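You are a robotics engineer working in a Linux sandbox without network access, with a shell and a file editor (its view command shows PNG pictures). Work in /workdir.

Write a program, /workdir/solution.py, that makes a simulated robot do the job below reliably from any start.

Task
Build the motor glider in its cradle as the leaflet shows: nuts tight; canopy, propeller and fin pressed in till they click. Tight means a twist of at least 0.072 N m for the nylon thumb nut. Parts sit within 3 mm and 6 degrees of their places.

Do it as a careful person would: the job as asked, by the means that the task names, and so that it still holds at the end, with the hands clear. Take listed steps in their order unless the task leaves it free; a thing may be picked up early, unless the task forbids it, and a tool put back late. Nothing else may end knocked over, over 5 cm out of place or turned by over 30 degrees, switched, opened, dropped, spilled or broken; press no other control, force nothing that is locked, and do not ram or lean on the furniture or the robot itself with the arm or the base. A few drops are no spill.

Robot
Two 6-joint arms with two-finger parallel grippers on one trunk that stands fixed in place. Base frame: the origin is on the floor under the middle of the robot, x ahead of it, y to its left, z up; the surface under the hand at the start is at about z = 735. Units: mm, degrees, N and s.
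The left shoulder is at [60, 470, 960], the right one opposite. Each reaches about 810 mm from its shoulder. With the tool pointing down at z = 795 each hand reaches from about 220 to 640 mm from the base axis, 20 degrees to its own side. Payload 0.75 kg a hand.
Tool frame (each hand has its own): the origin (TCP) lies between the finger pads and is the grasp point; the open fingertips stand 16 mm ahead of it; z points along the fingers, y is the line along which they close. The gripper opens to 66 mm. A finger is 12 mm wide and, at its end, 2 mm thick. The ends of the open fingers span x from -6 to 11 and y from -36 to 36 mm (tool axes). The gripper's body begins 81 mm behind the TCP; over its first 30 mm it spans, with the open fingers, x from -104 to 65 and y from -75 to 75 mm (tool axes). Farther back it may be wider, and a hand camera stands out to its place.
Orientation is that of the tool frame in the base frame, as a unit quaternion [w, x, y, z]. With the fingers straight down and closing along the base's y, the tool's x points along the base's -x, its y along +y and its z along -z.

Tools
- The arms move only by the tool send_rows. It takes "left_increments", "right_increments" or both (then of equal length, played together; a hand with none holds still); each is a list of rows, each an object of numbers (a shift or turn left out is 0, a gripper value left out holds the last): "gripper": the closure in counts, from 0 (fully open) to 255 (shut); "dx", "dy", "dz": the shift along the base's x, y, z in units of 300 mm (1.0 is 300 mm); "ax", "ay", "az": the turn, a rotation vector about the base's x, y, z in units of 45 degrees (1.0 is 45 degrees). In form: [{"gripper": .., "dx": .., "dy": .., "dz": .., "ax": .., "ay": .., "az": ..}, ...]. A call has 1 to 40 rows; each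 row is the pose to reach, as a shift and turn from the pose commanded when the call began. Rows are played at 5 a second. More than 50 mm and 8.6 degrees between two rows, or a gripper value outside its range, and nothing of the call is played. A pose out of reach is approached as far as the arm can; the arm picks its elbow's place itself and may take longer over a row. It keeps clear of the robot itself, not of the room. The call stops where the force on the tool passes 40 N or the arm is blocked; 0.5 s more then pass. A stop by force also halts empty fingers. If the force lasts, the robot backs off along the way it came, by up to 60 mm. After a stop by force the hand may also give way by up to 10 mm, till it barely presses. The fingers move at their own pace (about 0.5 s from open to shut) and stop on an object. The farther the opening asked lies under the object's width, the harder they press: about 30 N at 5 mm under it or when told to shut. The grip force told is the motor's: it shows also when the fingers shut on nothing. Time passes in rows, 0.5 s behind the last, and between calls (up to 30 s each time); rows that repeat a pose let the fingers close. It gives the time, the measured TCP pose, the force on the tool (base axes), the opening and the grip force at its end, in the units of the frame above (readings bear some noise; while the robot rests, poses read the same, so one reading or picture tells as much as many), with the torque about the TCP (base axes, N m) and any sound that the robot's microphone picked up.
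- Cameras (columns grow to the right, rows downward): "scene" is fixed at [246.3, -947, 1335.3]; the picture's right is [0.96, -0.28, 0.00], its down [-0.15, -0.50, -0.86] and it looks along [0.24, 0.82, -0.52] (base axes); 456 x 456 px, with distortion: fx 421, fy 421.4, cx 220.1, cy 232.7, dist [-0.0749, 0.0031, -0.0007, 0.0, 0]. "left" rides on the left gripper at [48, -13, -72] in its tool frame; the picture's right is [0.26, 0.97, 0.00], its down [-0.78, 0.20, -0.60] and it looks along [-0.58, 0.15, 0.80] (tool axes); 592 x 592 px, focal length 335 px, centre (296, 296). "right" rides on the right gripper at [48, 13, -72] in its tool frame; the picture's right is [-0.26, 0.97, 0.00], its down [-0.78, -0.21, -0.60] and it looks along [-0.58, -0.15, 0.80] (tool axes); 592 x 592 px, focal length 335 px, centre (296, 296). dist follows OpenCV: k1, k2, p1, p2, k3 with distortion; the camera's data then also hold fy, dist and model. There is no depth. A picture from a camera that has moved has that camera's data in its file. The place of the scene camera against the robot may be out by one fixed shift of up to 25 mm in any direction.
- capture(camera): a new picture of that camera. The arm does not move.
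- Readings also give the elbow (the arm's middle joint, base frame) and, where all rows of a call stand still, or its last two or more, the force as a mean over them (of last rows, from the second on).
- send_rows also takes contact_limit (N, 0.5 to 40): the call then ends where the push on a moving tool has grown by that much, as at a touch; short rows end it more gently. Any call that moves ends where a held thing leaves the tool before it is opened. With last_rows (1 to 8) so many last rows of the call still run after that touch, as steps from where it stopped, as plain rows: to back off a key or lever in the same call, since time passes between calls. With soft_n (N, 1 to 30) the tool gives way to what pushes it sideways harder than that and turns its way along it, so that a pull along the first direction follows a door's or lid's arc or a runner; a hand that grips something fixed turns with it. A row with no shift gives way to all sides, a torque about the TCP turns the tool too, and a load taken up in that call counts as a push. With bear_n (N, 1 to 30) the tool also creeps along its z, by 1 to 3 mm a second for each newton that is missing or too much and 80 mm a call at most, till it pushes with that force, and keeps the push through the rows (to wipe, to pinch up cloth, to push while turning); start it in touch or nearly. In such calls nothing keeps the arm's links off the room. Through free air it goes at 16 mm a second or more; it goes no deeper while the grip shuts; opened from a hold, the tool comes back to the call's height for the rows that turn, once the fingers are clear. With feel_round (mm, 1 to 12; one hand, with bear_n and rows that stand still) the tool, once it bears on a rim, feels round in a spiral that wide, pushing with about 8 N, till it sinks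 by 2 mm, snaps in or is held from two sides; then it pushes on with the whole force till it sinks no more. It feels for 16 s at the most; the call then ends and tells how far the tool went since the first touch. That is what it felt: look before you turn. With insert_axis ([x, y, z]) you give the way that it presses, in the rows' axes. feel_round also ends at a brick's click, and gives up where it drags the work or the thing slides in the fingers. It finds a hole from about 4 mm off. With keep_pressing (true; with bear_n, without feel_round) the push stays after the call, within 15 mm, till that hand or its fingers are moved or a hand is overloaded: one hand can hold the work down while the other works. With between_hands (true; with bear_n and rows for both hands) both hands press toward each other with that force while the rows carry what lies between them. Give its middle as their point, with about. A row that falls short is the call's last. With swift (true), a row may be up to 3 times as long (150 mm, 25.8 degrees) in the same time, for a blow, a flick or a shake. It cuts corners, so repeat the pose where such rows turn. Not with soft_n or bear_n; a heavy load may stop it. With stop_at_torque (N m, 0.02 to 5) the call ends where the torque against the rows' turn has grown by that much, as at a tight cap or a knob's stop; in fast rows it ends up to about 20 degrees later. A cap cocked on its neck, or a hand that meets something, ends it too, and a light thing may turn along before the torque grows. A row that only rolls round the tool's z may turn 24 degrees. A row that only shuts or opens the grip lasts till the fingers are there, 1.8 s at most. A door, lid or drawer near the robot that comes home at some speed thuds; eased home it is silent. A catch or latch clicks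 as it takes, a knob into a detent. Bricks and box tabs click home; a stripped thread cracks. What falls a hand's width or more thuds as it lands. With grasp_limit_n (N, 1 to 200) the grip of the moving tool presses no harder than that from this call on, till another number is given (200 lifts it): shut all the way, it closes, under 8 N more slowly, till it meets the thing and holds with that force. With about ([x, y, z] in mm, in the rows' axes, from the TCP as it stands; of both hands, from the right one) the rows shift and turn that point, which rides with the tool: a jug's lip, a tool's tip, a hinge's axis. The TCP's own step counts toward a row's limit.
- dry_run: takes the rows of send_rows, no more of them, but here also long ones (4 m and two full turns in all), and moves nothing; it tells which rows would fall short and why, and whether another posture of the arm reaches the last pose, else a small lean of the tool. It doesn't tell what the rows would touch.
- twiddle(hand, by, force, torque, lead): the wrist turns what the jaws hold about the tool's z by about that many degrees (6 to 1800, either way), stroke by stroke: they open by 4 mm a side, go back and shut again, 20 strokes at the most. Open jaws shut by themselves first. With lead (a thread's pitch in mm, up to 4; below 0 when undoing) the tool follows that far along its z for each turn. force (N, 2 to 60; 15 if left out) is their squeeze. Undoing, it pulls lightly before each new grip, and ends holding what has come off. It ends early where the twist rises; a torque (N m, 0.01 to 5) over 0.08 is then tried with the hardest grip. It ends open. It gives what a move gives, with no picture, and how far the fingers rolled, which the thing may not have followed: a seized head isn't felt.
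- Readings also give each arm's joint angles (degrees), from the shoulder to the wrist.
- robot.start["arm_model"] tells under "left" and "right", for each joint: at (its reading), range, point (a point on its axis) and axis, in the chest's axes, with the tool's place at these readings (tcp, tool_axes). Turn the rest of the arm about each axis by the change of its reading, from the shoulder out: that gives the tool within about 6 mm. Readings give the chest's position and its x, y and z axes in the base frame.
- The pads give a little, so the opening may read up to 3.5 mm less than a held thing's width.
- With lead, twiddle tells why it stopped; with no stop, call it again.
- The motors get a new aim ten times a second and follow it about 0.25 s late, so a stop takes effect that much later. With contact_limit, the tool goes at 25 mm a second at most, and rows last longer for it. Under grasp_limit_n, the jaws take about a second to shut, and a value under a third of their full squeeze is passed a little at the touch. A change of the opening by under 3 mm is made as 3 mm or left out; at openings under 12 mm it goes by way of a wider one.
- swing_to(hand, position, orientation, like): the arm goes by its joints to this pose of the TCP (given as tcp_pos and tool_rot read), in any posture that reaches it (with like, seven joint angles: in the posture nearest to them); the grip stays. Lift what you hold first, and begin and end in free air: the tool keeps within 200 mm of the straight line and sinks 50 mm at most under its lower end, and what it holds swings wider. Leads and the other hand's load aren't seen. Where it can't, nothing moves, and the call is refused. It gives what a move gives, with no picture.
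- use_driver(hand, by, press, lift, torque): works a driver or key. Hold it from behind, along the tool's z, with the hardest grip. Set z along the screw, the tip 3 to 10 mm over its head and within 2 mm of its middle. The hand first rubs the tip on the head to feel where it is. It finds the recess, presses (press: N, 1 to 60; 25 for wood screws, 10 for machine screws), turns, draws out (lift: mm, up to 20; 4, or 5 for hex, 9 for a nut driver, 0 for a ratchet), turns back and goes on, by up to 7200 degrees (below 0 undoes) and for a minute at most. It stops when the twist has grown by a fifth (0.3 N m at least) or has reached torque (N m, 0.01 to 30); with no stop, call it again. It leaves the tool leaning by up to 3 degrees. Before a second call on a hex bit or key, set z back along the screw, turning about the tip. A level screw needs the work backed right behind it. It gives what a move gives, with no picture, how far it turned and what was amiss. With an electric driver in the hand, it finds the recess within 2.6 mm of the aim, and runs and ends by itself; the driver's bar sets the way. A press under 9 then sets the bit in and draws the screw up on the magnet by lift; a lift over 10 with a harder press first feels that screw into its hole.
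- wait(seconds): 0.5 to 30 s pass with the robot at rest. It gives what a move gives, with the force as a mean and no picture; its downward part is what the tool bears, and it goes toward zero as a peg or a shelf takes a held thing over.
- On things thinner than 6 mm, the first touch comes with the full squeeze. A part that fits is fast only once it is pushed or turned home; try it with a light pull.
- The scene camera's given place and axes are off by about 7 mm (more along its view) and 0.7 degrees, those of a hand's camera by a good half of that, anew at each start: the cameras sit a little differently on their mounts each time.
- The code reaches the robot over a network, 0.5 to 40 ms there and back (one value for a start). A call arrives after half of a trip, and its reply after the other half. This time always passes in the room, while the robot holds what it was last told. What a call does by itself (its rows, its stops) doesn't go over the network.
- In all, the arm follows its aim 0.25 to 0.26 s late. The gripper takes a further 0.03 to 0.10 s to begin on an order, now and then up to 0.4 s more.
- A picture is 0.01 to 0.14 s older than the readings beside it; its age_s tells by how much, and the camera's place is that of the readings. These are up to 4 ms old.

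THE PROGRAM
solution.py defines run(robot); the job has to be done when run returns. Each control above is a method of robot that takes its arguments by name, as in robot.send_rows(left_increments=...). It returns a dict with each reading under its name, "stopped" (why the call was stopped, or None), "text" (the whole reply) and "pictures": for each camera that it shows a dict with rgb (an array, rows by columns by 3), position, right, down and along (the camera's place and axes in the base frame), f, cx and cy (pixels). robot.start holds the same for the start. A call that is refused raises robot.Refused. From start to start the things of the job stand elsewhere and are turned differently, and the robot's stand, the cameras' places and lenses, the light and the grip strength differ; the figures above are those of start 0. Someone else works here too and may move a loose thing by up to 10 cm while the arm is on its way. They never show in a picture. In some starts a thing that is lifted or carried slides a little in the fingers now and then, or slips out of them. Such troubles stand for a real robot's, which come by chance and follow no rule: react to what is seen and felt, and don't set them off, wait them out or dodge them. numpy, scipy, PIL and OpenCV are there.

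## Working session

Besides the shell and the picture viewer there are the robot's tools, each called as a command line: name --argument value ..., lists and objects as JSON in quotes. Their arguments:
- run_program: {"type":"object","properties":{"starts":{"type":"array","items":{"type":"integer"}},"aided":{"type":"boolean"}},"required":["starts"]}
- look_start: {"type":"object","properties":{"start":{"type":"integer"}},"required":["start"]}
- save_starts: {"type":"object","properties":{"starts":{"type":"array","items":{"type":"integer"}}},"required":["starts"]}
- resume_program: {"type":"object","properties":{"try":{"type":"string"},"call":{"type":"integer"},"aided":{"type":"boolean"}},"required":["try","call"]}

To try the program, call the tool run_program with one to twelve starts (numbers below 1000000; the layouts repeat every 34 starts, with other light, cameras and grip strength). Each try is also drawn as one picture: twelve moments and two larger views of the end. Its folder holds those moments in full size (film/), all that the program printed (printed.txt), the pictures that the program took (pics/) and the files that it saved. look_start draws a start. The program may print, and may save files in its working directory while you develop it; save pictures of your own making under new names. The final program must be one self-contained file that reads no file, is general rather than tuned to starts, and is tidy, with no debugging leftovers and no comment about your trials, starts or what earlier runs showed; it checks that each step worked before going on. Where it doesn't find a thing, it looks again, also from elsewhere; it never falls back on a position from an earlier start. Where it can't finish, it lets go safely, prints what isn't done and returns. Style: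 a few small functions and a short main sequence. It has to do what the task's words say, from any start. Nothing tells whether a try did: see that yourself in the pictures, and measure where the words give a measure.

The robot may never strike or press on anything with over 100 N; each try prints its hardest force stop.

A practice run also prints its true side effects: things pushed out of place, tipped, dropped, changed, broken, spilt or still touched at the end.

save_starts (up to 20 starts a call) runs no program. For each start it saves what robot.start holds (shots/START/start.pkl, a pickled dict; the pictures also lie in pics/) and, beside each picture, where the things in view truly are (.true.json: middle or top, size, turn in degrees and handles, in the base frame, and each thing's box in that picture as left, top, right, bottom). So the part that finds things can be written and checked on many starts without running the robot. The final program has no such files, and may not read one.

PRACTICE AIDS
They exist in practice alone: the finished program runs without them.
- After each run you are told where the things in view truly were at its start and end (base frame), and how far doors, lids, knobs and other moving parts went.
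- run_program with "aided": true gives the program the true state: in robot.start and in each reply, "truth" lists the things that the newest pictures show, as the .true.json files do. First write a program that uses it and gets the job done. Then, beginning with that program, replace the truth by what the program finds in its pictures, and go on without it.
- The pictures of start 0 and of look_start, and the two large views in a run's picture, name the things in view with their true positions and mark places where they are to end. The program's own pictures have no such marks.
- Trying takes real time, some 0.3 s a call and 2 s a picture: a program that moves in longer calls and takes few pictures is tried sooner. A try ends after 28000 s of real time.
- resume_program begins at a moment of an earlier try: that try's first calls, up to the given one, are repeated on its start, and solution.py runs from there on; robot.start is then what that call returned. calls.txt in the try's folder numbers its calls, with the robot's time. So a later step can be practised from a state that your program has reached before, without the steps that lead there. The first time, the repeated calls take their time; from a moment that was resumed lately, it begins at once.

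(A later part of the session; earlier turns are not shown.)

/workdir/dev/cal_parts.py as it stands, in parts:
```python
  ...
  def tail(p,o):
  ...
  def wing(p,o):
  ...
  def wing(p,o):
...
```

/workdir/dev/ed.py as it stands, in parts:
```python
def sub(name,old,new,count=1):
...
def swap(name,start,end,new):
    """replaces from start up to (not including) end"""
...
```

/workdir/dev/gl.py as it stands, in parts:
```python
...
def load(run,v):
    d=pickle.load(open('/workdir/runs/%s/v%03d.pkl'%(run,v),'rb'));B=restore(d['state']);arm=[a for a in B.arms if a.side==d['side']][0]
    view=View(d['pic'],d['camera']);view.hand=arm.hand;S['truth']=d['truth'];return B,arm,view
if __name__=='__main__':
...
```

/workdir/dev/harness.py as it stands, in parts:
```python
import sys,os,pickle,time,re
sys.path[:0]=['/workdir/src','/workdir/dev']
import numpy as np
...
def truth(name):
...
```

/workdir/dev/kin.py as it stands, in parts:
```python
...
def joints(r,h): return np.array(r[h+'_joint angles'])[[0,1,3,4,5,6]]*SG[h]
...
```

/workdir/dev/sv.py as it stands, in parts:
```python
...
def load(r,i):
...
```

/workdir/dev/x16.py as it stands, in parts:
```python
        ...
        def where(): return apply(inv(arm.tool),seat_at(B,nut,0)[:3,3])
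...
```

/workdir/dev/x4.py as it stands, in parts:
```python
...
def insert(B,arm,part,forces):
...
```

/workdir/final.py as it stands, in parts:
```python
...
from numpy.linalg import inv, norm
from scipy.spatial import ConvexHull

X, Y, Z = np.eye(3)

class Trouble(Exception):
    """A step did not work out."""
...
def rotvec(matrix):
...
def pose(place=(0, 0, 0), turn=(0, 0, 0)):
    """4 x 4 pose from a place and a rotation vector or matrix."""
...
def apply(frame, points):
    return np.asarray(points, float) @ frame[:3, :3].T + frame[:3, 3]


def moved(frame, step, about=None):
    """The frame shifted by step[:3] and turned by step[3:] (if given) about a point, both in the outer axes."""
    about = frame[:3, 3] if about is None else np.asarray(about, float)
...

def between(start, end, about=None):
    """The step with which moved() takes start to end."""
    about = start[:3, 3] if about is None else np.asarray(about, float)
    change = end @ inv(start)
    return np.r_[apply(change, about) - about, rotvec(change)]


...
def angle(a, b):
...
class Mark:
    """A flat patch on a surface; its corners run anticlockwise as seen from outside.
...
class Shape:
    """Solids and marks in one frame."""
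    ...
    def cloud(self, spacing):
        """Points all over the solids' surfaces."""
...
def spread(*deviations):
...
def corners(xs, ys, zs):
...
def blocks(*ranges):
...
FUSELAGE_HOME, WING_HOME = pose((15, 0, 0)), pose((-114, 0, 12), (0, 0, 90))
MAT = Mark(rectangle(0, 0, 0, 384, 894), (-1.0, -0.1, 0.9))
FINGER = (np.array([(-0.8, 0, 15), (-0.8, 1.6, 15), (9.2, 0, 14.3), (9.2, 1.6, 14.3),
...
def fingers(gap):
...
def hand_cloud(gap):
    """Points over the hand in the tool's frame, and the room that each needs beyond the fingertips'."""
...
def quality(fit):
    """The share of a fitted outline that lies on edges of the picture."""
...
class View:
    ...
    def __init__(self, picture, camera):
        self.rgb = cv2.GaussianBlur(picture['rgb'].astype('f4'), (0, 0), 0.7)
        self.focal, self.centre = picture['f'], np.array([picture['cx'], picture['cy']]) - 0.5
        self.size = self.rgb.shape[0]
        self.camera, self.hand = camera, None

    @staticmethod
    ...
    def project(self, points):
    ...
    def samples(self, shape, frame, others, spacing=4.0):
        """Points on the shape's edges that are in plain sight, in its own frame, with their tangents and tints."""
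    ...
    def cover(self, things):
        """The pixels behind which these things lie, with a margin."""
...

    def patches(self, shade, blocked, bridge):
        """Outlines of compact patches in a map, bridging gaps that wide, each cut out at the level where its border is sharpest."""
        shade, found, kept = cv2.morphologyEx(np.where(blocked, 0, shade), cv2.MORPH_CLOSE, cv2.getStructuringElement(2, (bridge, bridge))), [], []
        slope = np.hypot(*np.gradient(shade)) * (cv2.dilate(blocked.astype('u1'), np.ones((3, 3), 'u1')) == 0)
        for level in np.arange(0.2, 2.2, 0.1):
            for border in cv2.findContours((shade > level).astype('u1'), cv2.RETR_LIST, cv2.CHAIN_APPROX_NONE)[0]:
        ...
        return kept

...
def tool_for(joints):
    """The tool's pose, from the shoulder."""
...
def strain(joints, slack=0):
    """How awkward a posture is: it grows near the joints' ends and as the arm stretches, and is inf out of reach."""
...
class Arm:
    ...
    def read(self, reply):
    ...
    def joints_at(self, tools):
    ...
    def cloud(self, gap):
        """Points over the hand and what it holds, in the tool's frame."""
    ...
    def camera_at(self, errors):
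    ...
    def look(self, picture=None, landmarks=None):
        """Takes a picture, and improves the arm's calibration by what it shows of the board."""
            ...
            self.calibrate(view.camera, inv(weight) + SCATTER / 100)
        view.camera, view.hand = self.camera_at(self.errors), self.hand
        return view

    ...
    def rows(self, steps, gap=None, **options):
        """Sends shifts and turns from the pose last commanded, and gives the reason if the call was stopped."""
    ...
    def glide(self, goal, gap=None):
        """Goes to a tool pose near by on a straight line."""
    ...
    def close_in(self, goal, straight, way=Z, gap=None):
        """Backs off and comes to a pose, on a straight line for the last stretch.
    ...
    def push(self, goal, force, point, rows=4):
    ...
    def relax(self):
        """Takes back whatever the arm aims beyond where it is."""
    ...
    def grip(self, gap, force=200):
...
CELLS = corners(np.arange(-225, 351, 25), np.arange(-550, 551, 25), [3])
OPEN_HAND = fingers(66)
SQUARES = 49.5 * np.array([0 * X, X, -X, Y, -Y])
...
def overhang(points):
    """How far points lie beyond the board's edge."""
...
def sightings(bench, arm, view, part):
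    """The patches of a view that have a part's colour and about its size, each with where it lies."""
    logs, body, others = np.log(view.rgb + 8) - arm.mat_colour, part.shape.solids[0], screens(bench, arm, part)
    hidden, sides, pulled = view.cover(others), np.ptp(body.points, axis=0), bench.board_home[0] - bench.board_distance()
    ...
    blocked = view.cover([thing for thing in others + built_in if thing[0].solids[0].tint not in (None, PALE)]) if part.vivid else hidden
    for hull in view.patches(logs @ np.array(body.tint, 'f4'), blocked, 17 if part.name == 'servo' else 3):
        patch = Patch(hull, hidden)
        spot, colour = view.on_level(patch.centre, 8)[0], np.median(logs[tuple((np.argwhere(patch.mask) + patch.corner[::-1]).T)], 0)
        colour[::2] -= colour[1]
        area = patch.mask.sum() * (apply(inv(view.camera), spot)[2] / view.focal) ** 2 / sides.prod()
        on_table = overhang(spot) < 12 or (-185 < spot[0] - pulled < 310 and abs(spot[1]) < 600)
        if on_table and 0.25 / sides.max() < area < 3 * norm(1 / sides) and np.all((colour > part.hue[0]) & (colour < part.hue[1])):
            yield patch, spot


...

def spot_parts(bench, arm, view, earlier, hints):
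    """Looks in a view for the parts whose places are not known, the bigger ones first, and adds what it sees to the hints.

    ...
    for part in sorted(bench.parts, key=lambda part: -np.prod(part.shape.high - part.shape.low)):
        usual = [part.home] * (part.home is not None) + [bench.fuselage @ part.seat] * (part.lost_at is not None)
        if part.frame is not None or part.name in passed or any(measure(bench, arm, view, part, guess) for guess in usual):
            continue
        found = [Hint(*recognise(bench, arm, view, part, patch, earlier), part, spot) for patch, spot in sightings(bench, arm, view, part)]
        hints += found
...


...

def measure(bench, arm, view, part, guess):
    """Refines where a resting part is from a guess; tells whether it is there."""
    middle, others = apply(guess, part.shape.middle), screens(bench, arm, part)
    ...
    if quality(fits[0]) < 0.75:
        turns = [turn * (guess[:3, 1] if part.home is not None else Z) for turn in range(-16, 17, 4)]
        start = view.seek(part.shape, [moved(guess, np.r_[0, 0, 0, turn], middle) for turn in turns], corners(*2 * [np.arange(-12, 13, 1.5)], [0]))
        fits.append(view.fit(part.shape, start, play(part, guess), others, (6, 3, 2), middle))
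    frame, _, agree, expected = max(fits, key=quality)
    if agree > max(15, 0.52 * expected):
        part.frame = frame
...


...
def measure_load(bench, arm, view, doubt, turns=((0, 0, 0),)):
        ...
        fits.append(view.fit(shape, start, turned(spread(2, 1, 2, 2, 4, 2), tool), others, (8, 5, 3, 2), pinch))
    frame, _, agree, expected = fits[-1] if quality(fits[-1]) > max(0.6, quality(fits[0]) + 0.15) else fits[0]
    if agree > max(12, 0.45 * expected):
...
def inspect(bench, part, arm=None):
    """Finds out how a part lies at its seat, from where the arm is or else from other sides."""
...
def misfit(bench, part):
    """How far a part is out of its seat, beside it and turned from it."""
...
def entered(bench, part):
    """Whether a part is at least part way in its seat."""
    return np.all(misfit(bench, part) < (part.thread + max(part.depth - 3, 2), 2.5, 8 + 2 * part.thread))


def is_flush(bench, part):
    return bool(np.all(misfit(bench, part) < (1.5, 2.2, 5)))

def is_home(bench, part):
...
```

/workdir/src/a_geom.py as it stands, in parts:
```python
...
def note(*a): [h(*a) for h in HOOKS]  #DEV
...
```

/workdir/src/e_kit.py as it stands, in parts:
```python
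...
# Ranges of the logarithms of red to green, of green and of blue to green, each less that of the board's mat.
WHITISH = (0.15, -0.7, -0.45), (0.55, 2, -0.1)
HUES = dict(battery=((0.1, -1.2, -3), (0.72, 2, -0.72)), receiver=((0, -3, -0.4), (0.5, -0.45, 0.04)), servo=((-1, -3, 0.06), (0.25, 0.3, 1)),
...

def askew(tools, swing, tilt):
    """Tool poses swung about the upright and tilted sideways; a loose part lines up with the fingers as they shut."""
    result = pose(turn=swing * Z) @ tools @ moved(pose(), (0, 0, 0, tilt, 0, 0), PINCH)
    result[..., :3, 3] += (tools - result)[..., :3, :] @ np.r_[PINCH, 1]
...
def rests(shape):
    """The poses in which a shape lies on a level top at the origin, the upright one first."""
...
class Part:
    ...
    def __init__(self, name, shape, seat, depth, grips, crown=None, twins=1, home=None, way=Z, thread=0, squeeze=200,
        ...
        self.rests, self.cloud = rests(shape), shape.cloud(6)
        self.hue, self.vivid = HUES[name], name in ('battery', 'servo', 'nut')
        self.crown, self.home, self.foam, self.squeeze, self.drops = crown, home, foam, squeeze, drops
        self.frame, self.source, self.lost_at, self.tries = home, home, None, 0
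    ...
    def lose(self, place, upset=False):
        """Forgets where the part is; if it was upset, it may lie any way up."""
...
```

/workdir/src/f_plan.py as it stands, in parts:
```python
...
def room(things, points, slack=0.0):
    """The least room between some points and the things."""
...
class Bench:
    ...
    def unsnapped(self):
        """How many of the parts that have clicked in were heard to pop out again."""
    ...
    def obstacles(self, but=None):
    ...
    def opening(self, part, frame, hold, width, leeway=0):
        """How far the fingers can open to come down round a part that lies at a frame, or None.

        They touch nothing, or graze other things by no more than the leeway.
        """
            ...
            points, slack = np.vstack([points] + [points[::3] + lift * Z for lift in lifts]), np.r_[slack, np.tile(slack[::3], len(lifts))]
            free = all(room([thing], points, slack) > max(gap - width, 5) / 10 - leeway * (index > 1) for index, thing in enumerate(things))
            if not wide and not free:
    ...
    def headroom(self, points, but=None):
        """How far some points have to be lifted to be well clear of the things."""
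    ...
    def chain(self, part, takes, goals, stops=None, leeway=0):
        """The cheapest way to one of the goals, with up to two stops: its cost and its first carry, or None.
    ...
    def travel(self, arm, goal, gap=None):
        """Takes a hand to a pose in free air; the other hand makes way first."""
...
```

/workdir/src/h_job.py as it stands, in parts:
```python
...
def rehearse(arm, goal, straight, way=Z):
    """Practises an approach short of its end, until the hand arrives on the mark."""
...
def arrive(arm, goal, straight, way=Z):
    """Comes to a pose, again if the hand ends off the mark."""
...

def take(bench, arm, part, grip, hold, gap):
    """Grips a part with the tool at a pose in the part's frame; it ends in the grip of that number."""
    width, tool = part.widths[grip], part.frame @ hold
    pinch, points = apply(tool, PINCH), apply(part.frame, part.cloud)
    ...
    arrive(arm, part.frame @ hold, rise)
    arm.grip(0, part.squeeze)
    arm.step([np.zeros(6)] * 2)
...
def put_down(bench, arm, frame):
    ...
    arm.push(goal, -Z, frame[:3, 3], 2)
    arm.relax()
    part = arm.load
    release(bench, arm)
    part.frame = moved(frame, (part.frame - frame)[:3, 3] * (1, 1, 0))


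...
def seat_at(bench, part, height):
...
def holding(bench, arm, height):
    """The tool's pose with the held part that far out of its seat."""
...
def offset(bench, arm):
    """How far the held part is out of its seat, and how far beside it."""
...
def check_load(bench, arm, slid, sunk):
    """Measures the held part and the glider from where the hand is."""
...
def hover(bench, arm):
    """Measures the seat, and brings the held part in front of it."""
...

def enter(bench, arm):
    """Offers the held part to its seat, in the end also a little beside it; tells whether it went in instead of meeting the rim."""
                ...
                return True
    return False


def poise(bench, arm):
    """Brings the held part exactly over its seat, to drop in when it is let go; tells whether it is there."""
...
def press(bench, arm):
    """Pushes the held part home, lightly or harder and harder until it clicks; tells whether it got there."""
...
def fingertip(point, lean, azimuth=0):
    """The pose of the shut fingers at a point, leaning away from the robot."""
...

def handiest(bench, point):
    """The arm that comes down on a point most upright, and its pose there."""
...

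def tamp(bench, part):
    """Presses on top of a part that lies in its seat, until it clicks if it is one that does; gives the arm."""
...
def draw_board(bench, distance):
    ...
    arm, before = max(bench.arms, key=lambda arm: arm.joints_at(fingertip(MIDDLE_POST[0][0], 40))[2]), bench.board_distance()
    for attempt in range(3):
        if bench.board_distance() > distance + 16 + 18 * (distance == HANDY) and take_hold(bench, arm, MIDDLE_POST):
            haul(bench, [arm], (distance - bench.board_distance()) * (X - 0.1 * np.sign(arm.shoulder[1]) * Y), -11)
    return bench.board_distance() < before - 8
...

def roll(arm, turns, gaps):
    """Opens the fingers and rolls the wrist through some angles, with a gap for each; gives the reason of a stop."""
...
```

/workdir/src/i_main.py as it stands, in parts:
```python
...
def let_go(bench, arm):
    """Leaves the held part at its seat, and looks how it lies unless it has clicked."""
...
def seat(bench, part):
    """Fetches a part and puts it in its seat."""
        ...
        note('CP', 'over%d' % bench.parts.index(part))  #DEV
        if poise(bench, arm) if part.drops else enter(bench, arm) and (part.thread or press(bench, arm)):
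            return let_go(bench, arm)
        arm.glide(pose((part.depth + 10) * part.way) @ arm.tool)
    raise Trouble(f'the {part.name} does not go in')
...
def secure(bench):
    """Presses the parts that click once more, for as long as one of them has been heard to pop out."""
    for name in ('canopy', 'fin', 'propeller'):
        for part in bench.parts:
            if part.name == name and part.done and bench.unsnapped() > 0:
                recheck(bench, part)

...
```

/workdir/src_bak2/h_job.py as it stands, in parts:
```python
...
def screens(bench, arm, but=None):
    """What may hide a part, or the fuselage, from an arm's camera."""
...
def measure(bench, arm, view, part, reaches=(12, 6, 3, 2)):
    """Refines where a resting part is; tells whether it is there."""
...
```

```bash
cd /workdir/dev; cat > /tmp/e1.py <<'E'
import sys;sys.path.insert(0,'/workdir/dev')
from ed import *
# --- planning
sub('f_plan',"max(gap - width, 5) / 10 - leeway * (index > 1) for index, thing in enumerate(things))","max(gap - width, 5) / 10 - leeway * share\n                       for thing, share in zip(things, itertools.chain((0, 0, 0.4, 0.4), itertools.repeat(1))))")
sub('f_plan',"They touch nothing, or graze other things by no more than the leeway.","They touch nothing, or graze loose parts by no more than the leeway, and the stands and the glider by less.")
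# --- measuring
sub('g_find',"""        turns = [turn * (guess[:3, 1] if part.home is not None else Z) for turn in range(-16, 17, 4)]
""","""        round_on_top = len(part.twins) > 2 and abs(guess[2, 2]) > 0.9
        turns = [turn * (guess[:3, 1] if guess is part.home else Z) for turn in ([0] if round_on_top else range(-16, 17, 4))]
""")
sub('g_find',"def measure(bench, arm, view, part, guess):\n    \"\"\"Refines where a resting part is from a guess; tells whether it is there.\"\"\"","def measure(bench, arm, view, part, guess, share=0.52):\n    \"\"\"Refines where a resting part is from a guess; tells whether that share of its outline is seen there.\"\"\"")
sub('g_find',"if agree > max(15, 0.52 * expected):","if agree > max(15, share * expected):")
sub('g_find',"any(measure(bench, arm, view, part, guess) for guess in usual)","any(measure(bench, arm, view, part, guess, 0.8) for guess in usual)")
sub('g_find',"fits[-1] if quality(fits[-1]) > max(0.6, quality(fits[0]) + 0.15) else fits[0]","fits[-1] if quality(fits[-1]) > max(0.69, quality(fits[0]) + 0.15) and fits[-1][2] > fits[0][2] + 22 else fits[0]")
sub('g_find',"""    return np.all(misfit(bench, part) < (part.thread + max(part.depth - 3, 2), 2.5, 8 + 2 * part.thread))
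""","""    return np.all(misfit(bench, part) < ((part.thread + part.depth - 3, 5.5, 30) if part.thread else (max(part.depth - 3, 2), 2.5, 8)))
""")
sub('g_find',"    return bool(np.all(misfit(bench, part) < (1.5, 2.2, 5)))","    return bool(np.all(misfit(bench, part) < ((1.5, 5.5, 30) if part.thread else (1.5, 2.2, 5))))")
# --- taking
swap('h_job',"def take(bench","    arm.grip(0, part.squeeze)",'''def approach(bench, arm, part, grip, hold, gap):
    """Brings the open hand over a part and makes sure that the grip still suits how it lies; gives the height to come down from."""
    tool = part.frame @ hold
    pinch, points = apply(tool, PINCH), apply(part.frame, part.cloud)
    rise = points[norm((points - pinch)[:, :2], axis=1) < 45, 2].max() - pinch[2] + 6
    rise = max(rise, bench.headroom(apply(tool, hand_cloud(gap)[0]), part))
    bench.travel(arm, pose((rise + 10) * Z) @ tool @ pose(-25 * Z), gap)
    view = arm.look()
    if not measure(bench, arm, view, part, part.frame) and len(view.samples(part.shape, part.frame, screens(bench, arm, part))[0]) > 20:
        part.lose(pinch)
        raise Trouble(f'the {part.name} is not where it was')
    if norm(between(tool, part.frame @ hold, pinch)) > 6 and not bench.opening(part, part.frame, hold, part.widths[grip], 1.5):
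        raise Trouble(f'the {part.name} needs another grip')
    return rise


def take(bench, arm, part, grip, hold, rise):
    """Grips a part with the tool at a pose in the part's frame; it ends in the grip of that number."""
    width = part.widths[grip]
    rehearse(arm, pose((rise + 2) * Z) @ part.frame @ hold, min(rise, 18))
    measure(bench, arm, arm.look(), part, part.frame)
    arrive(arm, part.frame @ hold, rise)
''')
sub('i_main',"""    try:
        take(bench, arm, part, grip, hold, gap)
""","""    rise = approach(bench, arm, part, grip, hold, gap)
    try:
        take(bench, arm, part, grip, hold, rise)
""")
sub('i_main',"        take(bench, arm, part, grip, hold, gap)\n        press","        take(bench, arm, part, grip, hold, approach(bench, arm, part, grip, hold, gap))\n        press")
# --- seating
swap('h_job',"def enter(bench","def poise(",'''def tipped(bench, arm):
    """By how many degrees the held part is turned from its seat."""
    return norm(rotvec(inv(seat_at(bench, arm.load, 0)) @ arm.tool @ arm.hold)[:2 if arm.load.thread else 3])


def follows(bench, arm, height):
    """Pushes the held part lightly to a height over its seat; tells whether it goes there without tipping in the fingers."""
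    arm.push(holding(bench, arm, height), -arm.load.way, seat_at(bench, arm.load, height)[:3, 3], 2)
    check_load(bench, arm, 1, 2)
    return offset(bench, arm)[0] < height + 4.5 and tipped(bench, arm) < 9


def enter(bench, arm, dither):
    """Offers the held part to its seat and that much to either side; tells whether it went in instead of meeting the rim."""
    part, allowance = arm.load, np.zeros(3)
    past = min(7, 0.65 * part.depth)
    height = part.depth - past
    for side in (0, 1, -1):
        arm.close_in(pose(allowance + side * dither) @ holding(bench, arm, height), past + 11, part.way)
        out, aside = offset(bench, arm)
        note('peck', out - height, aside, arm.force)  #DEV
        aside -= side * dither
        allowance = aside * (1 - 1.2 / max(norm(aside), 2)) + (out - height) * part.way
        if out < height + 3 or side < 0:
            check_load(bench, arm, 1, 2)
            out, aside = offset(bench, arm)
            if tipped(bench, arm) > 7:
                break
            if out < height + past / 2 and norm(aside) < (2.5 if height < 10 else 1.7):
                return height < 10 or follows(bench, arm, height - 5)
    arm.relax()
    return False


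''')
sub('i_main',"""    for attempt in range(3):
        hover(bench, arm)
""","""    across = np.cross(part.way, X)
    for dither in (0 * X, 0 * X) if part.drops else 1.2 * np.array([0 * X, 0 * X, X, across, 0 * X]):
        hover(bench, arm)
""")
sub('i_main',"enter(bench, arm) and (part.thread or press(bench, arm)):\n            return let_go(bench, arm)\n        arm.glide(pose((part.depth + 10) * part.way) @ arm.tool)","enter(bench, arm, dither) and (part.thread or press(bench, arm)):\n            return let_go(bench, arm)\n        arm.relax()\n        arm.glide(pose((part.depth + 10) * part.way) @ arm.tool)")
sub('h_job',"    arm.relax()\n    return False\n\n\ndef poise","    return False\n\n\ndef poise")
swap('h_job',"def handiest(","def tamp(",'''def handiest(bench, point, rather_left=0):
    """The arm that comes down on a point most upright, the left one being allowed that much more lean, and its pose there."""
    choices = []
    for arm, lean, skew in itertools.product(bench.arms, range(0, 36, 2), (0, -25, 25)):
        tool = fingertip(point, lean, arm.joints_at(fingertip(point, 0))[0] + skew)
        cost = lean + abs(skew) / 5 + 2 * strain(arm.joints_at(pose(20 * Z) @ tool))
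        choices.append((cost - rather_left * (arm.side == 'left'), arm, tool))
    return min(choices, key=lambda choice: choice[0])[1:]


''')
s=open('/workdir/src/h_job.py').read();s=s[:s.index('def roll(arm')]+'''def about_tool(arm, turns):
    """Rows that roll the tool about its own z."""
    return np.outer(turns, np.r_[0, 0, 0, tool_for(arm.joints)[:3, 2]])


def roll(arm, turns, gaps):
    """Opens the fingers and rolls the wrist through some angles, with a gap for each; gives the reason of a stop."""
    return arm.rows(about_tool(arm, np.r_[np.linspace(arm.joints[5], turns[0], 4), turns] - arm.joints[5]), 4 * [22] + gaps)


def straddle(bench, nut):
    """Brings the open fingertips down round a nut on its stud; gives the arm.

    Strokes draw the glider away from the arm's shoulder, and from the left that is against the stop behind its tail.
    """
    arm, tool = handiest(bench, seat_at(bench, nut, 3)[:3, 3], 40)
    bench.travel(arm, pose(30 * Z) @ tool, 24)
    inspect(bench, nut, arm)
    if not entered(bench, nut):
        raise Trouble('the nut is not on its stud')
    tool = pose((nut.frame[:3, 3] - apply(tool, PINCH - 0.4 * X)) * (1, 1, 0)) @ tool
    bench.travel(arm, pose(30 * Z) @ tool, 24)
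    rehearse(arm, pose(14 * Z) @ tool, 12)
    arrive(arm, tool, 14)
    note('straddle', arm.side, angle(arm.tool[:3, 2], -Z), misfit(bench, nut), bench.fuselage[:3, 3])  #DEV
    return arm


def twist(arm, middle, **options):
    """Gives the nut one firm stroke; tells whether it has held out against the torque at which that was to stop."""
    roll(arm, 2 * [middle - 20], 2 * [10])
    stopped = arm.rows(about_tool(arm, np.arange(5, 41, 5)), 10, **options)
    note('twist', options, 'torque' in stopped, arm.joints[5] - middle, -arm.moment @ tool_for(arm.joints)[:3, 2], arm.gap, arm.squeeze)  #DEV
    return 'torque' in stopped and 12.5 < arm.gap < 19


def run_down(arm, middle, height):
    """Spins a nut down from a height with light strokes, half a millimetre a batch; tells whether it has come to a stop."""
    stroke = np.linspace(-34, 34, 4)
    for batch in range(int(2 * max(height, 0)) + 6):
        if batch > 2 * height - 1 and twist(arm, middle, stop_at_torque=0.09):
            return True
        stopped = roll(arm, middle + np.tile(np.r_[-stroke, stroke], 5)[4:], (5 * (4 * [22] + 4 * [13]))[4:])
        note('strokes', arm.gap, arm.squeeze, apply(arm.tool, PINCH), arm.force)  #DEV
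        if stopped or not 13.5 < arm.gap < 23:
            break
    return False


def clamp(arm, middle):
    """Twists a nut until it has twice held out against twice the torque asked for; tells whether it has.

    A stop turns the wrist back a little, so the last stroke runs to its end.
    """
    stops = 0
    for _ in range(8):
        stops += twist(arm, middle, stop_at_torque=0.14)
        if stops == 2 or not 12.5 < arm.gap < 19:
            break
    twist(arm, middle)
    return stops == 2


def tighten(bench, nut):
    """Runs a nut down until it stops, clamps it with a fresh grip and makes sure that it lies on the wing."""
    clamps = 0
    for attempt in range(10):
        arm, tight = straddle(bench, nut), False
        middle = arm.joints[5]
        if clamps:
            tight, clamps = clamp(arm, middle), clamps - 1
        elif run_down(arm, middle, misfit(bench, nut)[0]):
            clamps = 2
        arm.grip(24)
        roll(arm, [middle], [24])
        arm.glide(pose(35 * Z) @ arm.tool)
        if tight:
            inspect(bench, nut, arm)
            if is_home(bench, nut):
                return
    raise Trouble('the nut does not get tight')
'''
open('/workdir/src/h_job.py','w').write(s)
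sub('i_main','''    """Presses the parts that click once more, for as long as one of them has been heard to pop out."""
    for name in ('canopy', 'fin', 'propeller'):
        for part in bench.parts:
            if part.name == name and part.done and bench.unsnapped() > 0:
''','''    """Presses the parts that click again while one was heard to pop out, and the propeller if the glider has slid forward."""
    for name in ('canopy', 'fin', 'propeller'):
        for part in bench.parts:
            if part.name == name and part.done and (bench.unsnapped() > 0 or name == 'propeller' and bench.fuselage[1, 3] > 2.5):
''')
E
cat ed.py; python /tmp/e1.py; grep -E 'measure receiver' ../runs/048_start192/log.txt | cut -c1-110 | sed -n '5,40p' | awk 'NR%3==0' | head -12; grep -h 'measure \(wing\|tailplane\|fin\|propeller\)' ../runs/048_start19[0-6]/log.txt | awk '$3~/^v[0-9]$|^v1[0-9]$/' | grep -v '(0, 0)' | cut -d' ' -f3,5-9 | tr '\n' ' ' | cut -c1-1800
```

```text
def sub(name,old,new,count=1):
    p='/workdir/src/'+name+'.py';s=open(p).read()
    assert s.count(old)>=1,('missing',name,old[:60])
    assert count!=1 or s.count(old)==1,('twice',name,old[:60])
    open(p,'w').write(s.replace(old,new))
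def swap(name,start,end,new):
    """replaces from start up to (not including) end"""
    p='/workdir/src/'+name+'.py';s=open(p).read();assert s.count(start)==1,(name,start,s.count(start));i=s.index(start);j=s.index(end,i+1) if end else len(s)
    open(p,'w').write(s[:i]+new+s[j:])
144 321s v54 measure receiver [(14, 23), (22, 25)] [ 2.88 -6.53 0.08 -0.03 -0.01 -0.16]
175 407s v62 measure receiver [(27, 29), (27, 29)] [ 0.4 -0.82 0.07 0.35 0.46 0.54]
191 452s v66 measure receiver [(2, 11), (0, 5)] [-0.42 -0.37 0. 0.01 -0.01 0.52]
198 469s v69 measure receiver [(7, 8), (0, 2)] [ 2.33 3.83 -0.2 -0. 0.2 -0.44]
204 481s v72 measure receiver [(0, 0), (0, 0)] [ 0. 0. -0. 0. 0. 0.]
210 493s v75 measure receiver [(0, 0), (0, 0)] [ 0. 0. -0. 0. 0. 0.]
216 505s v78 measure receiver [(0, 0), (0, 0)] [ 0. 0. -0. 0. 0. 0.]
222 517s v81 measure receiver [(12, 13), (12, 13)] [-7.64 -3.6 -0.6 0.07 -0.09 -0.46]
230 538s v84 measure receiver [(15, 17), (14, 17)] [-6.08 2.86 -0.35 -0.1 -0.19 -0.1 ]
236 551s v87 measure receiver [(0, 0), (0, 0)] [ 0. 0. -0. 0. 0. 0.]
243 564s v90 measure receiver [(0, 0), (0, 0)] [ 0. 0. -0. 0. 0. 0.]
250 581s v93 measure receiver [(0, 0), (0, 0)] [ 0. 0. -0. 0. 0. 0.]
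```

```bash
cd /workdir/dev; for r in 048_start193 050_start0 046_start171 046_start174 048_start189 048_start192 046_start175 048_start194; do echo $r $(grep TROUBLE ../runs/$r/log.txt | head -6 | cut -d' ' -f3,6-9 | tr '\n' ';') $(ls ../runs/$r/v*.pkl | wc -l); done; cat > hm.py <<'E'
from gl import *
import cv2
def colours(view,arm):
    logs=np.log(view.rgb+8)-arm.mat_colour;logs[...,::2]-=logs[...,1:2];return logs
if __name__=='__main__':
  out=[]
  for a in sys.argv[1:]:
    run,v=a.split(':');B,arm,view=load(run,int(v));L=colours(view,arm);im=np.zeros_like(view.rgb)
    for hue,c in((WHITISH,(255,255,255)),(HUES['fin'],(255,0,0)),(((-.2,-3,-.4),(.5,-.6,.2)),(0,160,0))): im[np.all((L>hue[0])&(L<hue[1]),2)]=c
    out.append(cv2.resize(np.vstack([view.rgb,im]),(300,600),interpolation=cv2.INTER_AREA))
  cv2.imwrite('/workdir/pics/m.png',np.hstack(out)[...,::-1])
E
python hm.py 048_start197:113 048_start193:136 046_start171:82 046_start174:126 048_start189:20
```

```text
048_start193 v35 the receiver does not;v53 the receiver does not;v65 the receiver does not;v67 the receiver was missed;v131 stopped in row 3;v133 the wing is not; 386
050_start0 21
046_start171 v32 the receiver is not;v65 the nut is not;v78 stopped in row 4;v93 the tailplane does not;v95 the tailplane was missed;v98 the tailplane was missed; 186
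046_start174 v45 stopped in row 3;v70 the servo was missed;v74 the servo was missed;v114 the tailplane does not;v123 stopped in row 8;v125 the fin cannot be; 249
048_start189 v46 not found: canopy;v112 not found: canopy;v148 not found: canopy;v185 not found: canopy;v221 not found: canopy;v257 not found: canopy; 334
048_start192 v48 stopped in row 12;v55 the receiver was missed;v62 the receiver was missed;v64 the receiver is not;v95 the receiver cannot be;v112 the receiver was missed; 151
046_start175 v41 stopped in row 19;v41 stopped in row 4;v41 stopped in row 3;v42 the battery is not;v45 the battery is not;v47 stopped in row 15; 291
048_start194 v22 stopped in row 5; 117[ WARN:0@1.954] global loadsave.cpp:1063 imwrite_ Unsupported depth image for selected encoder is fallbacked to CV_8U.
```

View /workdir/pics/m.png

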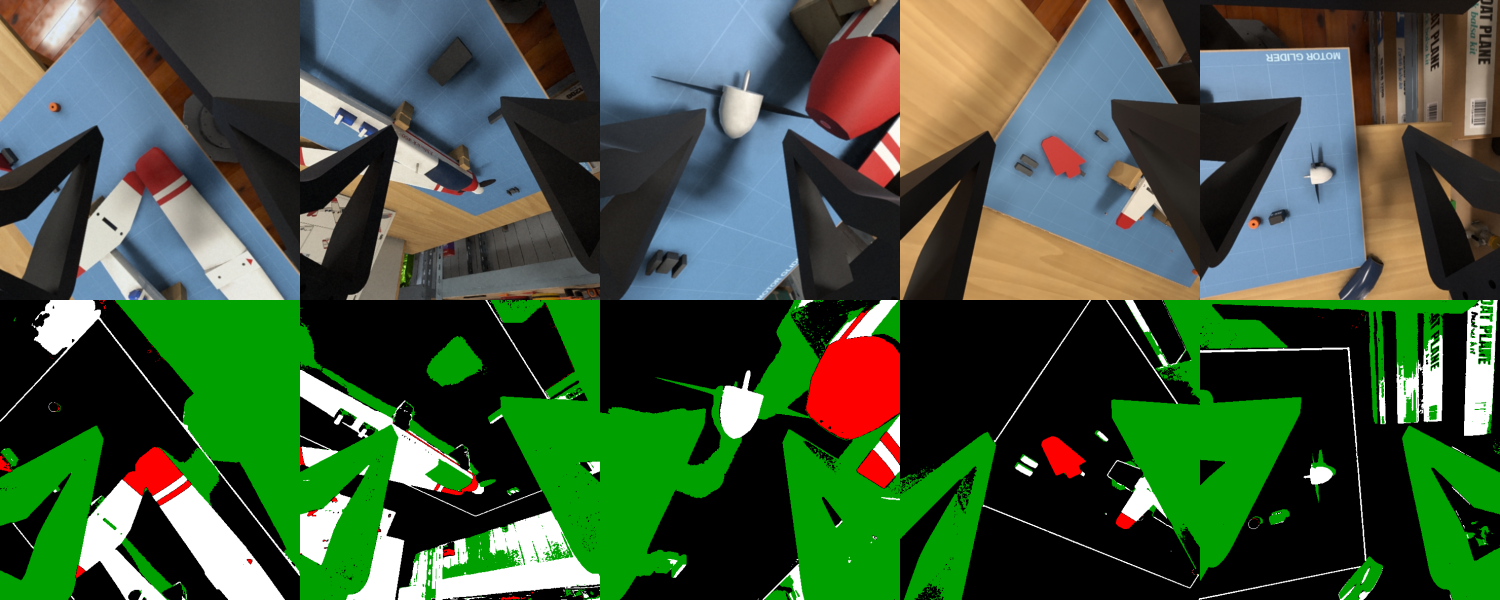

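```bash
cd /workdir/dev; cat > /tmp/e2.py <<'E'
import sys;sys.path.insert(0,'/workdir/dev')
from ed import *
sub('a_geom',"from scipy.spatial import ConvexHull\n","from scipy.spatial import ConvexHull\nfrom scipy.spatial.transform import Rotation\n")
sub('a_geom','''def between(start''','''def poses(places, turns):
    """Many poses at once, from places and rotation vectors."""
    result = np.tile(np.eye(4), (len(places), 1, 1))
    result[:, :3, :3], result[:, :3, 3] = Rotation.from_rotvec(turns, degrees=True).as_matrix(), places
    return result


def between(start''')
sub('a_geom',"    return np.asarray(points, float) @ frame[:3, :3].T + frame[:3, 3]","    return np.asarray(points, float) @ frame[:3, :3].T + frame[:3, 3]\n\n\ndef apply_all(frames, points):\n    return points @ frames[:, :3, :3].transpose(0, 2, 1) + frames[:, None, :3, 3]")
sub('c_view',"        self.camera, self.hand = camera, None\n","        self.camera, self.hand, self.mat_colour, self.evidence = camera, None, None, {}\n")
sub('c_view','''    def patches(self''','''    def tones(self):
        """The logarithms of the colours, less those of the board's mat."""
        return np.log(self.rgb + 8) - self.mat_colour

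    def splat(self, points):
        """The pixels that lie within 5 mm of some points."""
        mask, depths = np.zeros(self.rgb.shape[:2], 'u1'), apply(inv(self.camera), points)[:, 2]
        for pixel, depth in zip(self.project(points[depths > 30]).astype(int).tolist(), depths[depths > 30]):
            cv2.circle(mask, pixel, int(5 * self.focal / depth) + 2, 1, -1)
        return mask > 0

    def lookup(self, image, points):
        """An image's values where the view shows some points; beyond its border those of the border."""
        pixels = np.clip(self.project(points) + 0.5, 0, self.size - 1).astype(int)
        return image[pixels[..., 1], pixels[..., 0]]

    def patches(self''')
sub('d_arm',"        view.camera, view.hand = self.camera_at(self.errors), self.hand\n","        view.camera, view.hand, view.mat_colour = self.camera_at(self.errors), self.hand, self.mat_colour\n")
swap('e_kit',"WHITISH =","\n\ndef askew",'''HUES = dict(yellow=((0.1, -1.2, -3), (0.72, 2, -0.72)), black=((0, -3, -0.4), (0.5, -0.45, 0.04)), blue=((-1, -3, 0.06), (0.25, 0.3, 1)),
            smoke=((-0.2, -3, -0.09), (0.24, -0.55, 0.2)), red=((0.75, -2, -0.45), (2, 0, 0)), orange=((0.54, -1.2, -1.05), (1.15, 0.3, -0.44)),
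            white=((0.15, -0.7, -0.45), (0.55, 2, -0.1)), dark=((-0.2, -3, -0.4), (0.5, -0.55, 0.2)))
# Each part's colour, and that of its tips beyond some distance from its middle.
COLOURS = dict(battery=['yellow'], receiver=['black'], servo=['blue'], canopy=['smoke'], fin=['red'], nut=['orange'],
               propeller=['white', 'dark', 13.5], tailplane=['white', 'red', 62], wing=['white', 'red', 172])


def has_hue(tones, colour):
    low, high = HUES[colour]
    ratios = tones - tones[..., 1:2] * (1, 0, 1)
    return np.all((ratios > low) & (ratios < high), -1)


def coats(points, colour, tips=None, reach=np.inf):
    """Points on a part's surface by their colour."""
    beyond = np.abs(points[:, 0]) > reach
    return {'dark' if colour in ('black', 'smoke') else colour: points[~beyond], **({tips: points[beyond]} if tips else {})}
''')
sub('e_kit',"        self.hue, self.vivid = HUES[name], name in ('battery', 'servo', 'nut')\n","        self.colour, self.coats = COLOURS[name][0], coats(self.cloud, *COLOURS[name])\n        self.vivid = self.colour in ('yellow', 'blue', 'orange')\n")
sub('g_find',"logs, body, others = np.log(view.rgb + 8) - arm.mat_colour, part","tones, body, others = view.tones(), part")
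sub('g_find',"view.patches(logs @ np","view.patches(tones @ np")
sub('g_find',"np.median(logs[tuple((np.argwhere(patch.mask) + patch.corner[::-1]).T)], 0)\n        colour[::2] -= colour[1]\n","np.median(tones[tuple((np.argwhere(patch.mask) + patch.corner[::-1]).T)], 0)\n")
sub('g_find',"np.all((colour > part.hue[0]) & (colour < part.hue[1]))","has_hue(colour, part.colour)")
sub('b_model',"MAT = Mark(",'''FUSELAGE_COATS = dict(white=Shape(FUSELAGE.solids[:3] + FUSELAGE.solids[4:]).cloud(6), red=Shape(FUSELAGE.solids[3:4]).cloud(6),
                      dark=blocks(*[np.c_[mark.corners.min(0) - Z, mark.corners.max(0)] for mark in FUSELAGE.marks if mark.wall < 0]).cloud(5))
STAND_COATS = dict(dark=STANDS.cloud(6))
MAT = Mark(''')
sub('g_find','''def spot_parts(''','''def evidence(bench, view, colour):
    """A map of a view: 1 where it shows a colour that no known thing accounts for, 0 where such a thing is in the way, else -1."""
    things = bench.things()
    if (colour, len(things)) not in view.evidence:
        known = [(FUSELAGE_COATS, bench.fuselage), (STAND_COATS, pose())]
        known += [(part.coats, bench.fuselage @ part.seat if part.done else part.frame) for part in bench.parts if part.frame is not None]
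        own = view.splat(np.vstack([apply(frame, coat.get(colour, np.zeros((0, 3)))) for coat, frame in known])) | view.cover([view.hand])
        values = np.where(has_hue(view.tones(), colour) & ~own, 1, np.where(own | view.cover(things), 0, -1))
        view.evidence[colour, len(things)] = np.pad(values[6:-6, 6:-6], 6).astype('i1')
    return view.evidence[colour, len(things)].astype('f4')


def ground_level(points):
    return np.where(overhang(points) > 0, -BOARD_THICKNESS, 0)


def colour_search(bench, part, views, places):
    """Tosses a part about at some places, and improves the best throws by chance until its colours match those of the views."""
    random, centred = np.random.default_rng(len(views)), pose(-part.shape.middle)
    samples = {colour: apply(centred, random.choice(points, 50)) for colour, points in part.coats.items()}
    maps = [(view, evidence(bench, view, colour), points) for view in views for colour, points in samples.items()]
    outline, radius = apply(centred, part.shape.points[::1 + len(part.shape.points) // 30]), norm(part.shape.high - part.shape.middle)

    def rate(frames, blurred):
        ends = apply_all(frames, outline)
        sunk = np.maximum(ground_level(ends) - ends[..., 2], 0).max(1)
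        return sum(view.lookup(image, apply_all(frames, points)).mean(1) for view, image, points in blurred) / len(maps) - sunk / 40

    count = 3000
    frames = poses(np.zeros((count, 3)), random.normal(0, 18, (count, 3))) @ poses(np.zeros((count, 3)), random.uniform(0, 360, (count, 1)) * Z)
    frames[:, :3, :3] = frames[:, :3, :3] @ random.choice(part.rests + 4 * part.rests[:1], count)[:, :3, :3]
    frames[:, :3, 3] = random.choice(places, count) - np.einsum('ijk,ik->ij', frames[:, :3, :3], random.choice(maps[0][2], count))
    for blur, kept in ((6, 40), (4, 24), (2.5, 12), (1.5, 6)):
        blurred = [(view, cv2.GaussianBlur(image, (0, 0), blur * (0.5 + radius / 80)), points) for view, image, points in maps]
        frames = frames[np.argsort(-rate(frames, blurred))[:kept]]
        for _ in range(10):
            sizes = random.uniform(0, 1, (kept * 16, 6)) ** 2 * (np.arange(kept * 16) % 16 > 0)[:, None] * blur * (0.5 + radius / 80)
            steps = random.normal(0, 1.5, (kept * 16, 6)) * sizes
            tries = np.repeat(frames, 16, 0) @ poses(steps[:, :3], steps[:, 3:] * 57 / np.maximum(radius - np.abs(part.shape.high - part.shape.middle) * 0.8, 8))
            frames = tries[16 * np.arange(kept) + rate(tries, blurred).reshape(kept, 16).argmax(1)]
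    return zip(rate(frames, blurred), frames @ centred)


def hunt(bench, part, views):
    """Looks for a part that may lie any way, also leaning on something, in several views at once."""
    colour, lost_at = next(iter(part.coats)), np.zeros(3) if part.lost_at is None else part.lost_at
    seen = np.array([view.lookup(cv2.blur(evidence(bench, view, colour), (5, 5)), SPACE) for view in views])
    best = np.argsort(norm(SPACE - lost_at, axis=1) / 400 - seen.sum(0) / np.sqrt(np.abs(seen).sum(0) + 1))[:int(len(part.cloud) ** 0.5)]
    views = [views[index] for index in np.argsort(-np.maximum(seen[:, best], 0).sum(1))[:5]]
    found = []
    for match, frame in colour_search(bench, part, views, SPACE[best]):
        middle, doubt, counts = apply(frame, part.shape.middle), spread(3, 3, 3, 5, 5, 5), {}
        for view, reaches in [(view, reaches) for reaches in ((8, 4, 2), (3, 2)) for view in views]:
            fit = view.fit(part.shape, frame, doubt + spread(*6 * [0.4]), bench.things(part) + [view.hand], reaches, middle)
            counts[view] = fit[2:]
            if fit[2] > 0.4 * fit[3]:
                frame, doubt = fit[:2]
        eyes = [view.camera[:3, 3] - middle for view, (agree, expected) in counts.items() if agree > max(15, 0.55 * expected)]
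        share = quality((0, 0, *np.sum(list(counts.values()), 0)))
        sure = share > 0.6 and max((angle(a, b) for a, b in itertools.combinations(eyes, 2)), default=0) > 15
        fair = room(bench.obstacles(part), apply(frame, part.cloud)) > -4
        note('hunt', part.name, match, share, len(eyes), fair, apply(frame, part.shape.middle), frame[2, :3])  #DEV
        found.append(Hint((0.5 * match + share) * fair, frame, sure and fair, part, middle))
    return max(found, key=lambda hint: hint.score)


def seen_in_seat(bench, arm, view, part):
    """Whether a lost part is in its seat after all; from straight above an empty pocket would look the same."""
    seat = bench.fuselage @ part.seat
    if not (angle(view.camera[:3, 3] - seat[:3, 3], Z) > 25 and measure(bench, arm, view, part, seat, 0.7) and entered(bench, part)):
        part.frame = None
    return part.frame is not None


def spot_parts(''')
sub('g_find','''        usual = [part.home] * (part.home is not None) + [bench.fuselage @ part.seat] * (part.lost_at is not None)
        if part.frame is not None or part.name in passed or any(measure(bench, arm, view, part, guess, 0.8) for guess in usual):
            continue
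''','''        if part.frame is not None or part.name in passed or (part.home is not None and measure(bench, arm, view, part, part.home, 0.8)):
            continue
        if part.lost_at is not None and seen_in_seat(bench, arm, view, part):
            continue
''')
sub('g_find',"OPEN_HAND =","SPACE = corners(np.arange(-230, 291, 8), np.arange(-520, 521, 8), (-4, 4, 12, 24, 38, 54, 70, 80, 92, 104))\nOPEN_HAND =")
E
python /tmp/e2.py; sed -i 's/view.hand=arm.hand;/view.hand=arm.hand;view.mat_colour=arm.mat_colour;/' gl.py; cat > hu.py <<'E'
from gl import *
def test(run,name,v0,counts,verbose=False):
    for n in counts:
        L=[load(run,v) for v in range(v0,v0+n)];B,arm,_=L[-1];part=[p for p in B.parts if p.name==name and not p.done][0];part.frame=None
        a_geom.HOOKS[:]=[lambda *a:print('     ',*map(fmt,a[2:]))] if verbose else []
        t=time.time();h=hunt(B,part,[l[2] for l in L]);dt=time.time()-t;a_geom.HOOKS[:]=[]
        P=apply(h.frame,part.shape.points);T=min(truth(name),key=lambda t:norm(t[0]-h.spot))
        print(run,name,n,'%.2f'%h.score,h.sure,'mid',apply(h.frame,part.shape.middle).round(),'z %.0f %.0f'%(P[:,2].min(),P[:,2].max()),'tilt %.0f'%angle(h.frame[:3,2],Z),'| T',T[0].round(),T[3],T[2],'%.1fs'%dt)
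if __name__=='__main__':
    for a in sys.argv[1:]:
        run,name,v0,c=a.split(':')[:4];test(run,name,int(v0),list(map(int,c.split(','))),a.count(':')>3)
E
python hu.py 048_start197:tailplane:112:2,3,4,6 048_start193:wing:134:2,3,5,8 046_start171:propeller:79:2,3 046_start174:fin:124:2,4 048_start189:canopy:47:3,5,8 2>&1 | cut -c1-200
```

```text
048_start197 tailplane 2 1.17 True mid [ -17. -180.   52.] z -0 106 tilt 36 | T [ -16. -180.   52.] [ -3. 107.] 36 0.8s
048_start197 tailplane 3 1.08 True mid [ -17. -180.   52.] z -0 106 tilt 36 | T [ -16. -180.   52.] [ -3. 107.] 36 1.0s
048_start197 tailplane 4 0.00 False mid [ -15. -188.   49.] z 0 114 tilt 102 | T [ -16. -180.   52.] [ -3. 107.] 36 1.4s
048_start197 tailplane 6 1.15 True mid [ -17. -180.   52.] z 0 106 tilt 36 | T [ -16. -180.   52.] [ -3. 107.] 36 1.8s
048_start193 wing 2 0.33 False mid [146.  38.  40.] z 0 81 tilt 36 | T [176.  49.  10.] [ 0. 21.] 0 0.9s
048_start193 wing 3 0.29 False mid [155.  41.  32.] z 2 78 tilt 27 | T [176.  49.  10.] [ 0. 21.] 0 1.3s
048_start193 wing 5 0.38 False mid [186.  49.  21.] z -4 35 tilt 24 | T [176.  49.  10.] [ 0. 21.] 0 2.0s
048_start193 wing 8 0.90 True mid [176.  49.  10.] z -0 22 tilt 0 | T [176.  49.  10.] [ 0. 21.] 0 2.4s
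046_start171 propeller 2 0.93 False mid [ 42. 219.  12.] z -4 28 tilt 26 | T [ 43. 220.  13.] [-10.  36.] 90 0.8s
046_start171 propeller 3 0.84 False mid [ 42. 219.  14.] z -2 28 tilt 19 | T [ 43. 220.  13.] [-10.  36.] 90 1.2s
046_start174 fin 2 0.73 False mid [  47. -327.   41.] z 0 81 tilt 20 | T [  51. -334.    9.] [ 0. 18.] 96 0.5s
046_start174 fin 4 0.74 False mid [  59. -337.   41.] z 1 83 tilt 36 | T [  51. -334.    9.] [ 0. 18.] 96 1.0s
048_start189 canopy 3 0.43 False mid [-124.  217.   19.] z -0 49 tilt 156 | T [226. 438.   6.] [-12.  24.] 16 0.9s
048_start189 canopy 5 0.30 False mid [-112.  192.   18.] z -1 45 tilt 115 | T [226. 438.   6.] [-12.  24.] 16 1.2s
048_start189 canopy 8 0.52 False mid [-98. 108.  12.] z -3 36 tilt 165 | T [226. 438.   6.] [-12.  24.] 16 1.5s
```

```bash
cd /workdir/dev; cat > hv.py <<'E'
from gl import *
import cv2
rows=[]
for a in sys.argv[1:]:
    run,name,v0,n=a.split(':');L=[load(run,v) for v in range(int(v0),int(v0)+int(n))];B,arm,_=L[-1];part=[p for p in B.parts if p.name==name and not p.done][0];part.frame=None
    h=hunt(B,part,[l[2] for l in L]);out=[]
    for _,_,view in L:
        im=view.rgb*.6
        for k,c in enumerate(part.coats):
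            e=evidence(B,view,c);im[...,1+k]+=100*(e>0)
            if k==0: im[...,0]+=50*(e==0)
        for p in view.project(apply(h.frame,part.cloud[::3])): cv2.circle(im,tuple(np.clip(p,-9,999).astype(int).tolist()),2,(255,255,0),-1)
        out.append(cv2.resize(np.clip(im,0,255).astype('u1'),(280,280),interpolation=cv2.INTER_AREA))
    rows.append(np.hstack(out+[out[0]*0]*(5-len(out))))
cv2.imwrite('/workdir/pics/m.png',np.vstack(rows)[...,::-1])
E
python hv.py 048_start193:wing:134:5 046_start174:fin:124:4 048_start197:tailplane:112:4
```

```text
(no output)
```

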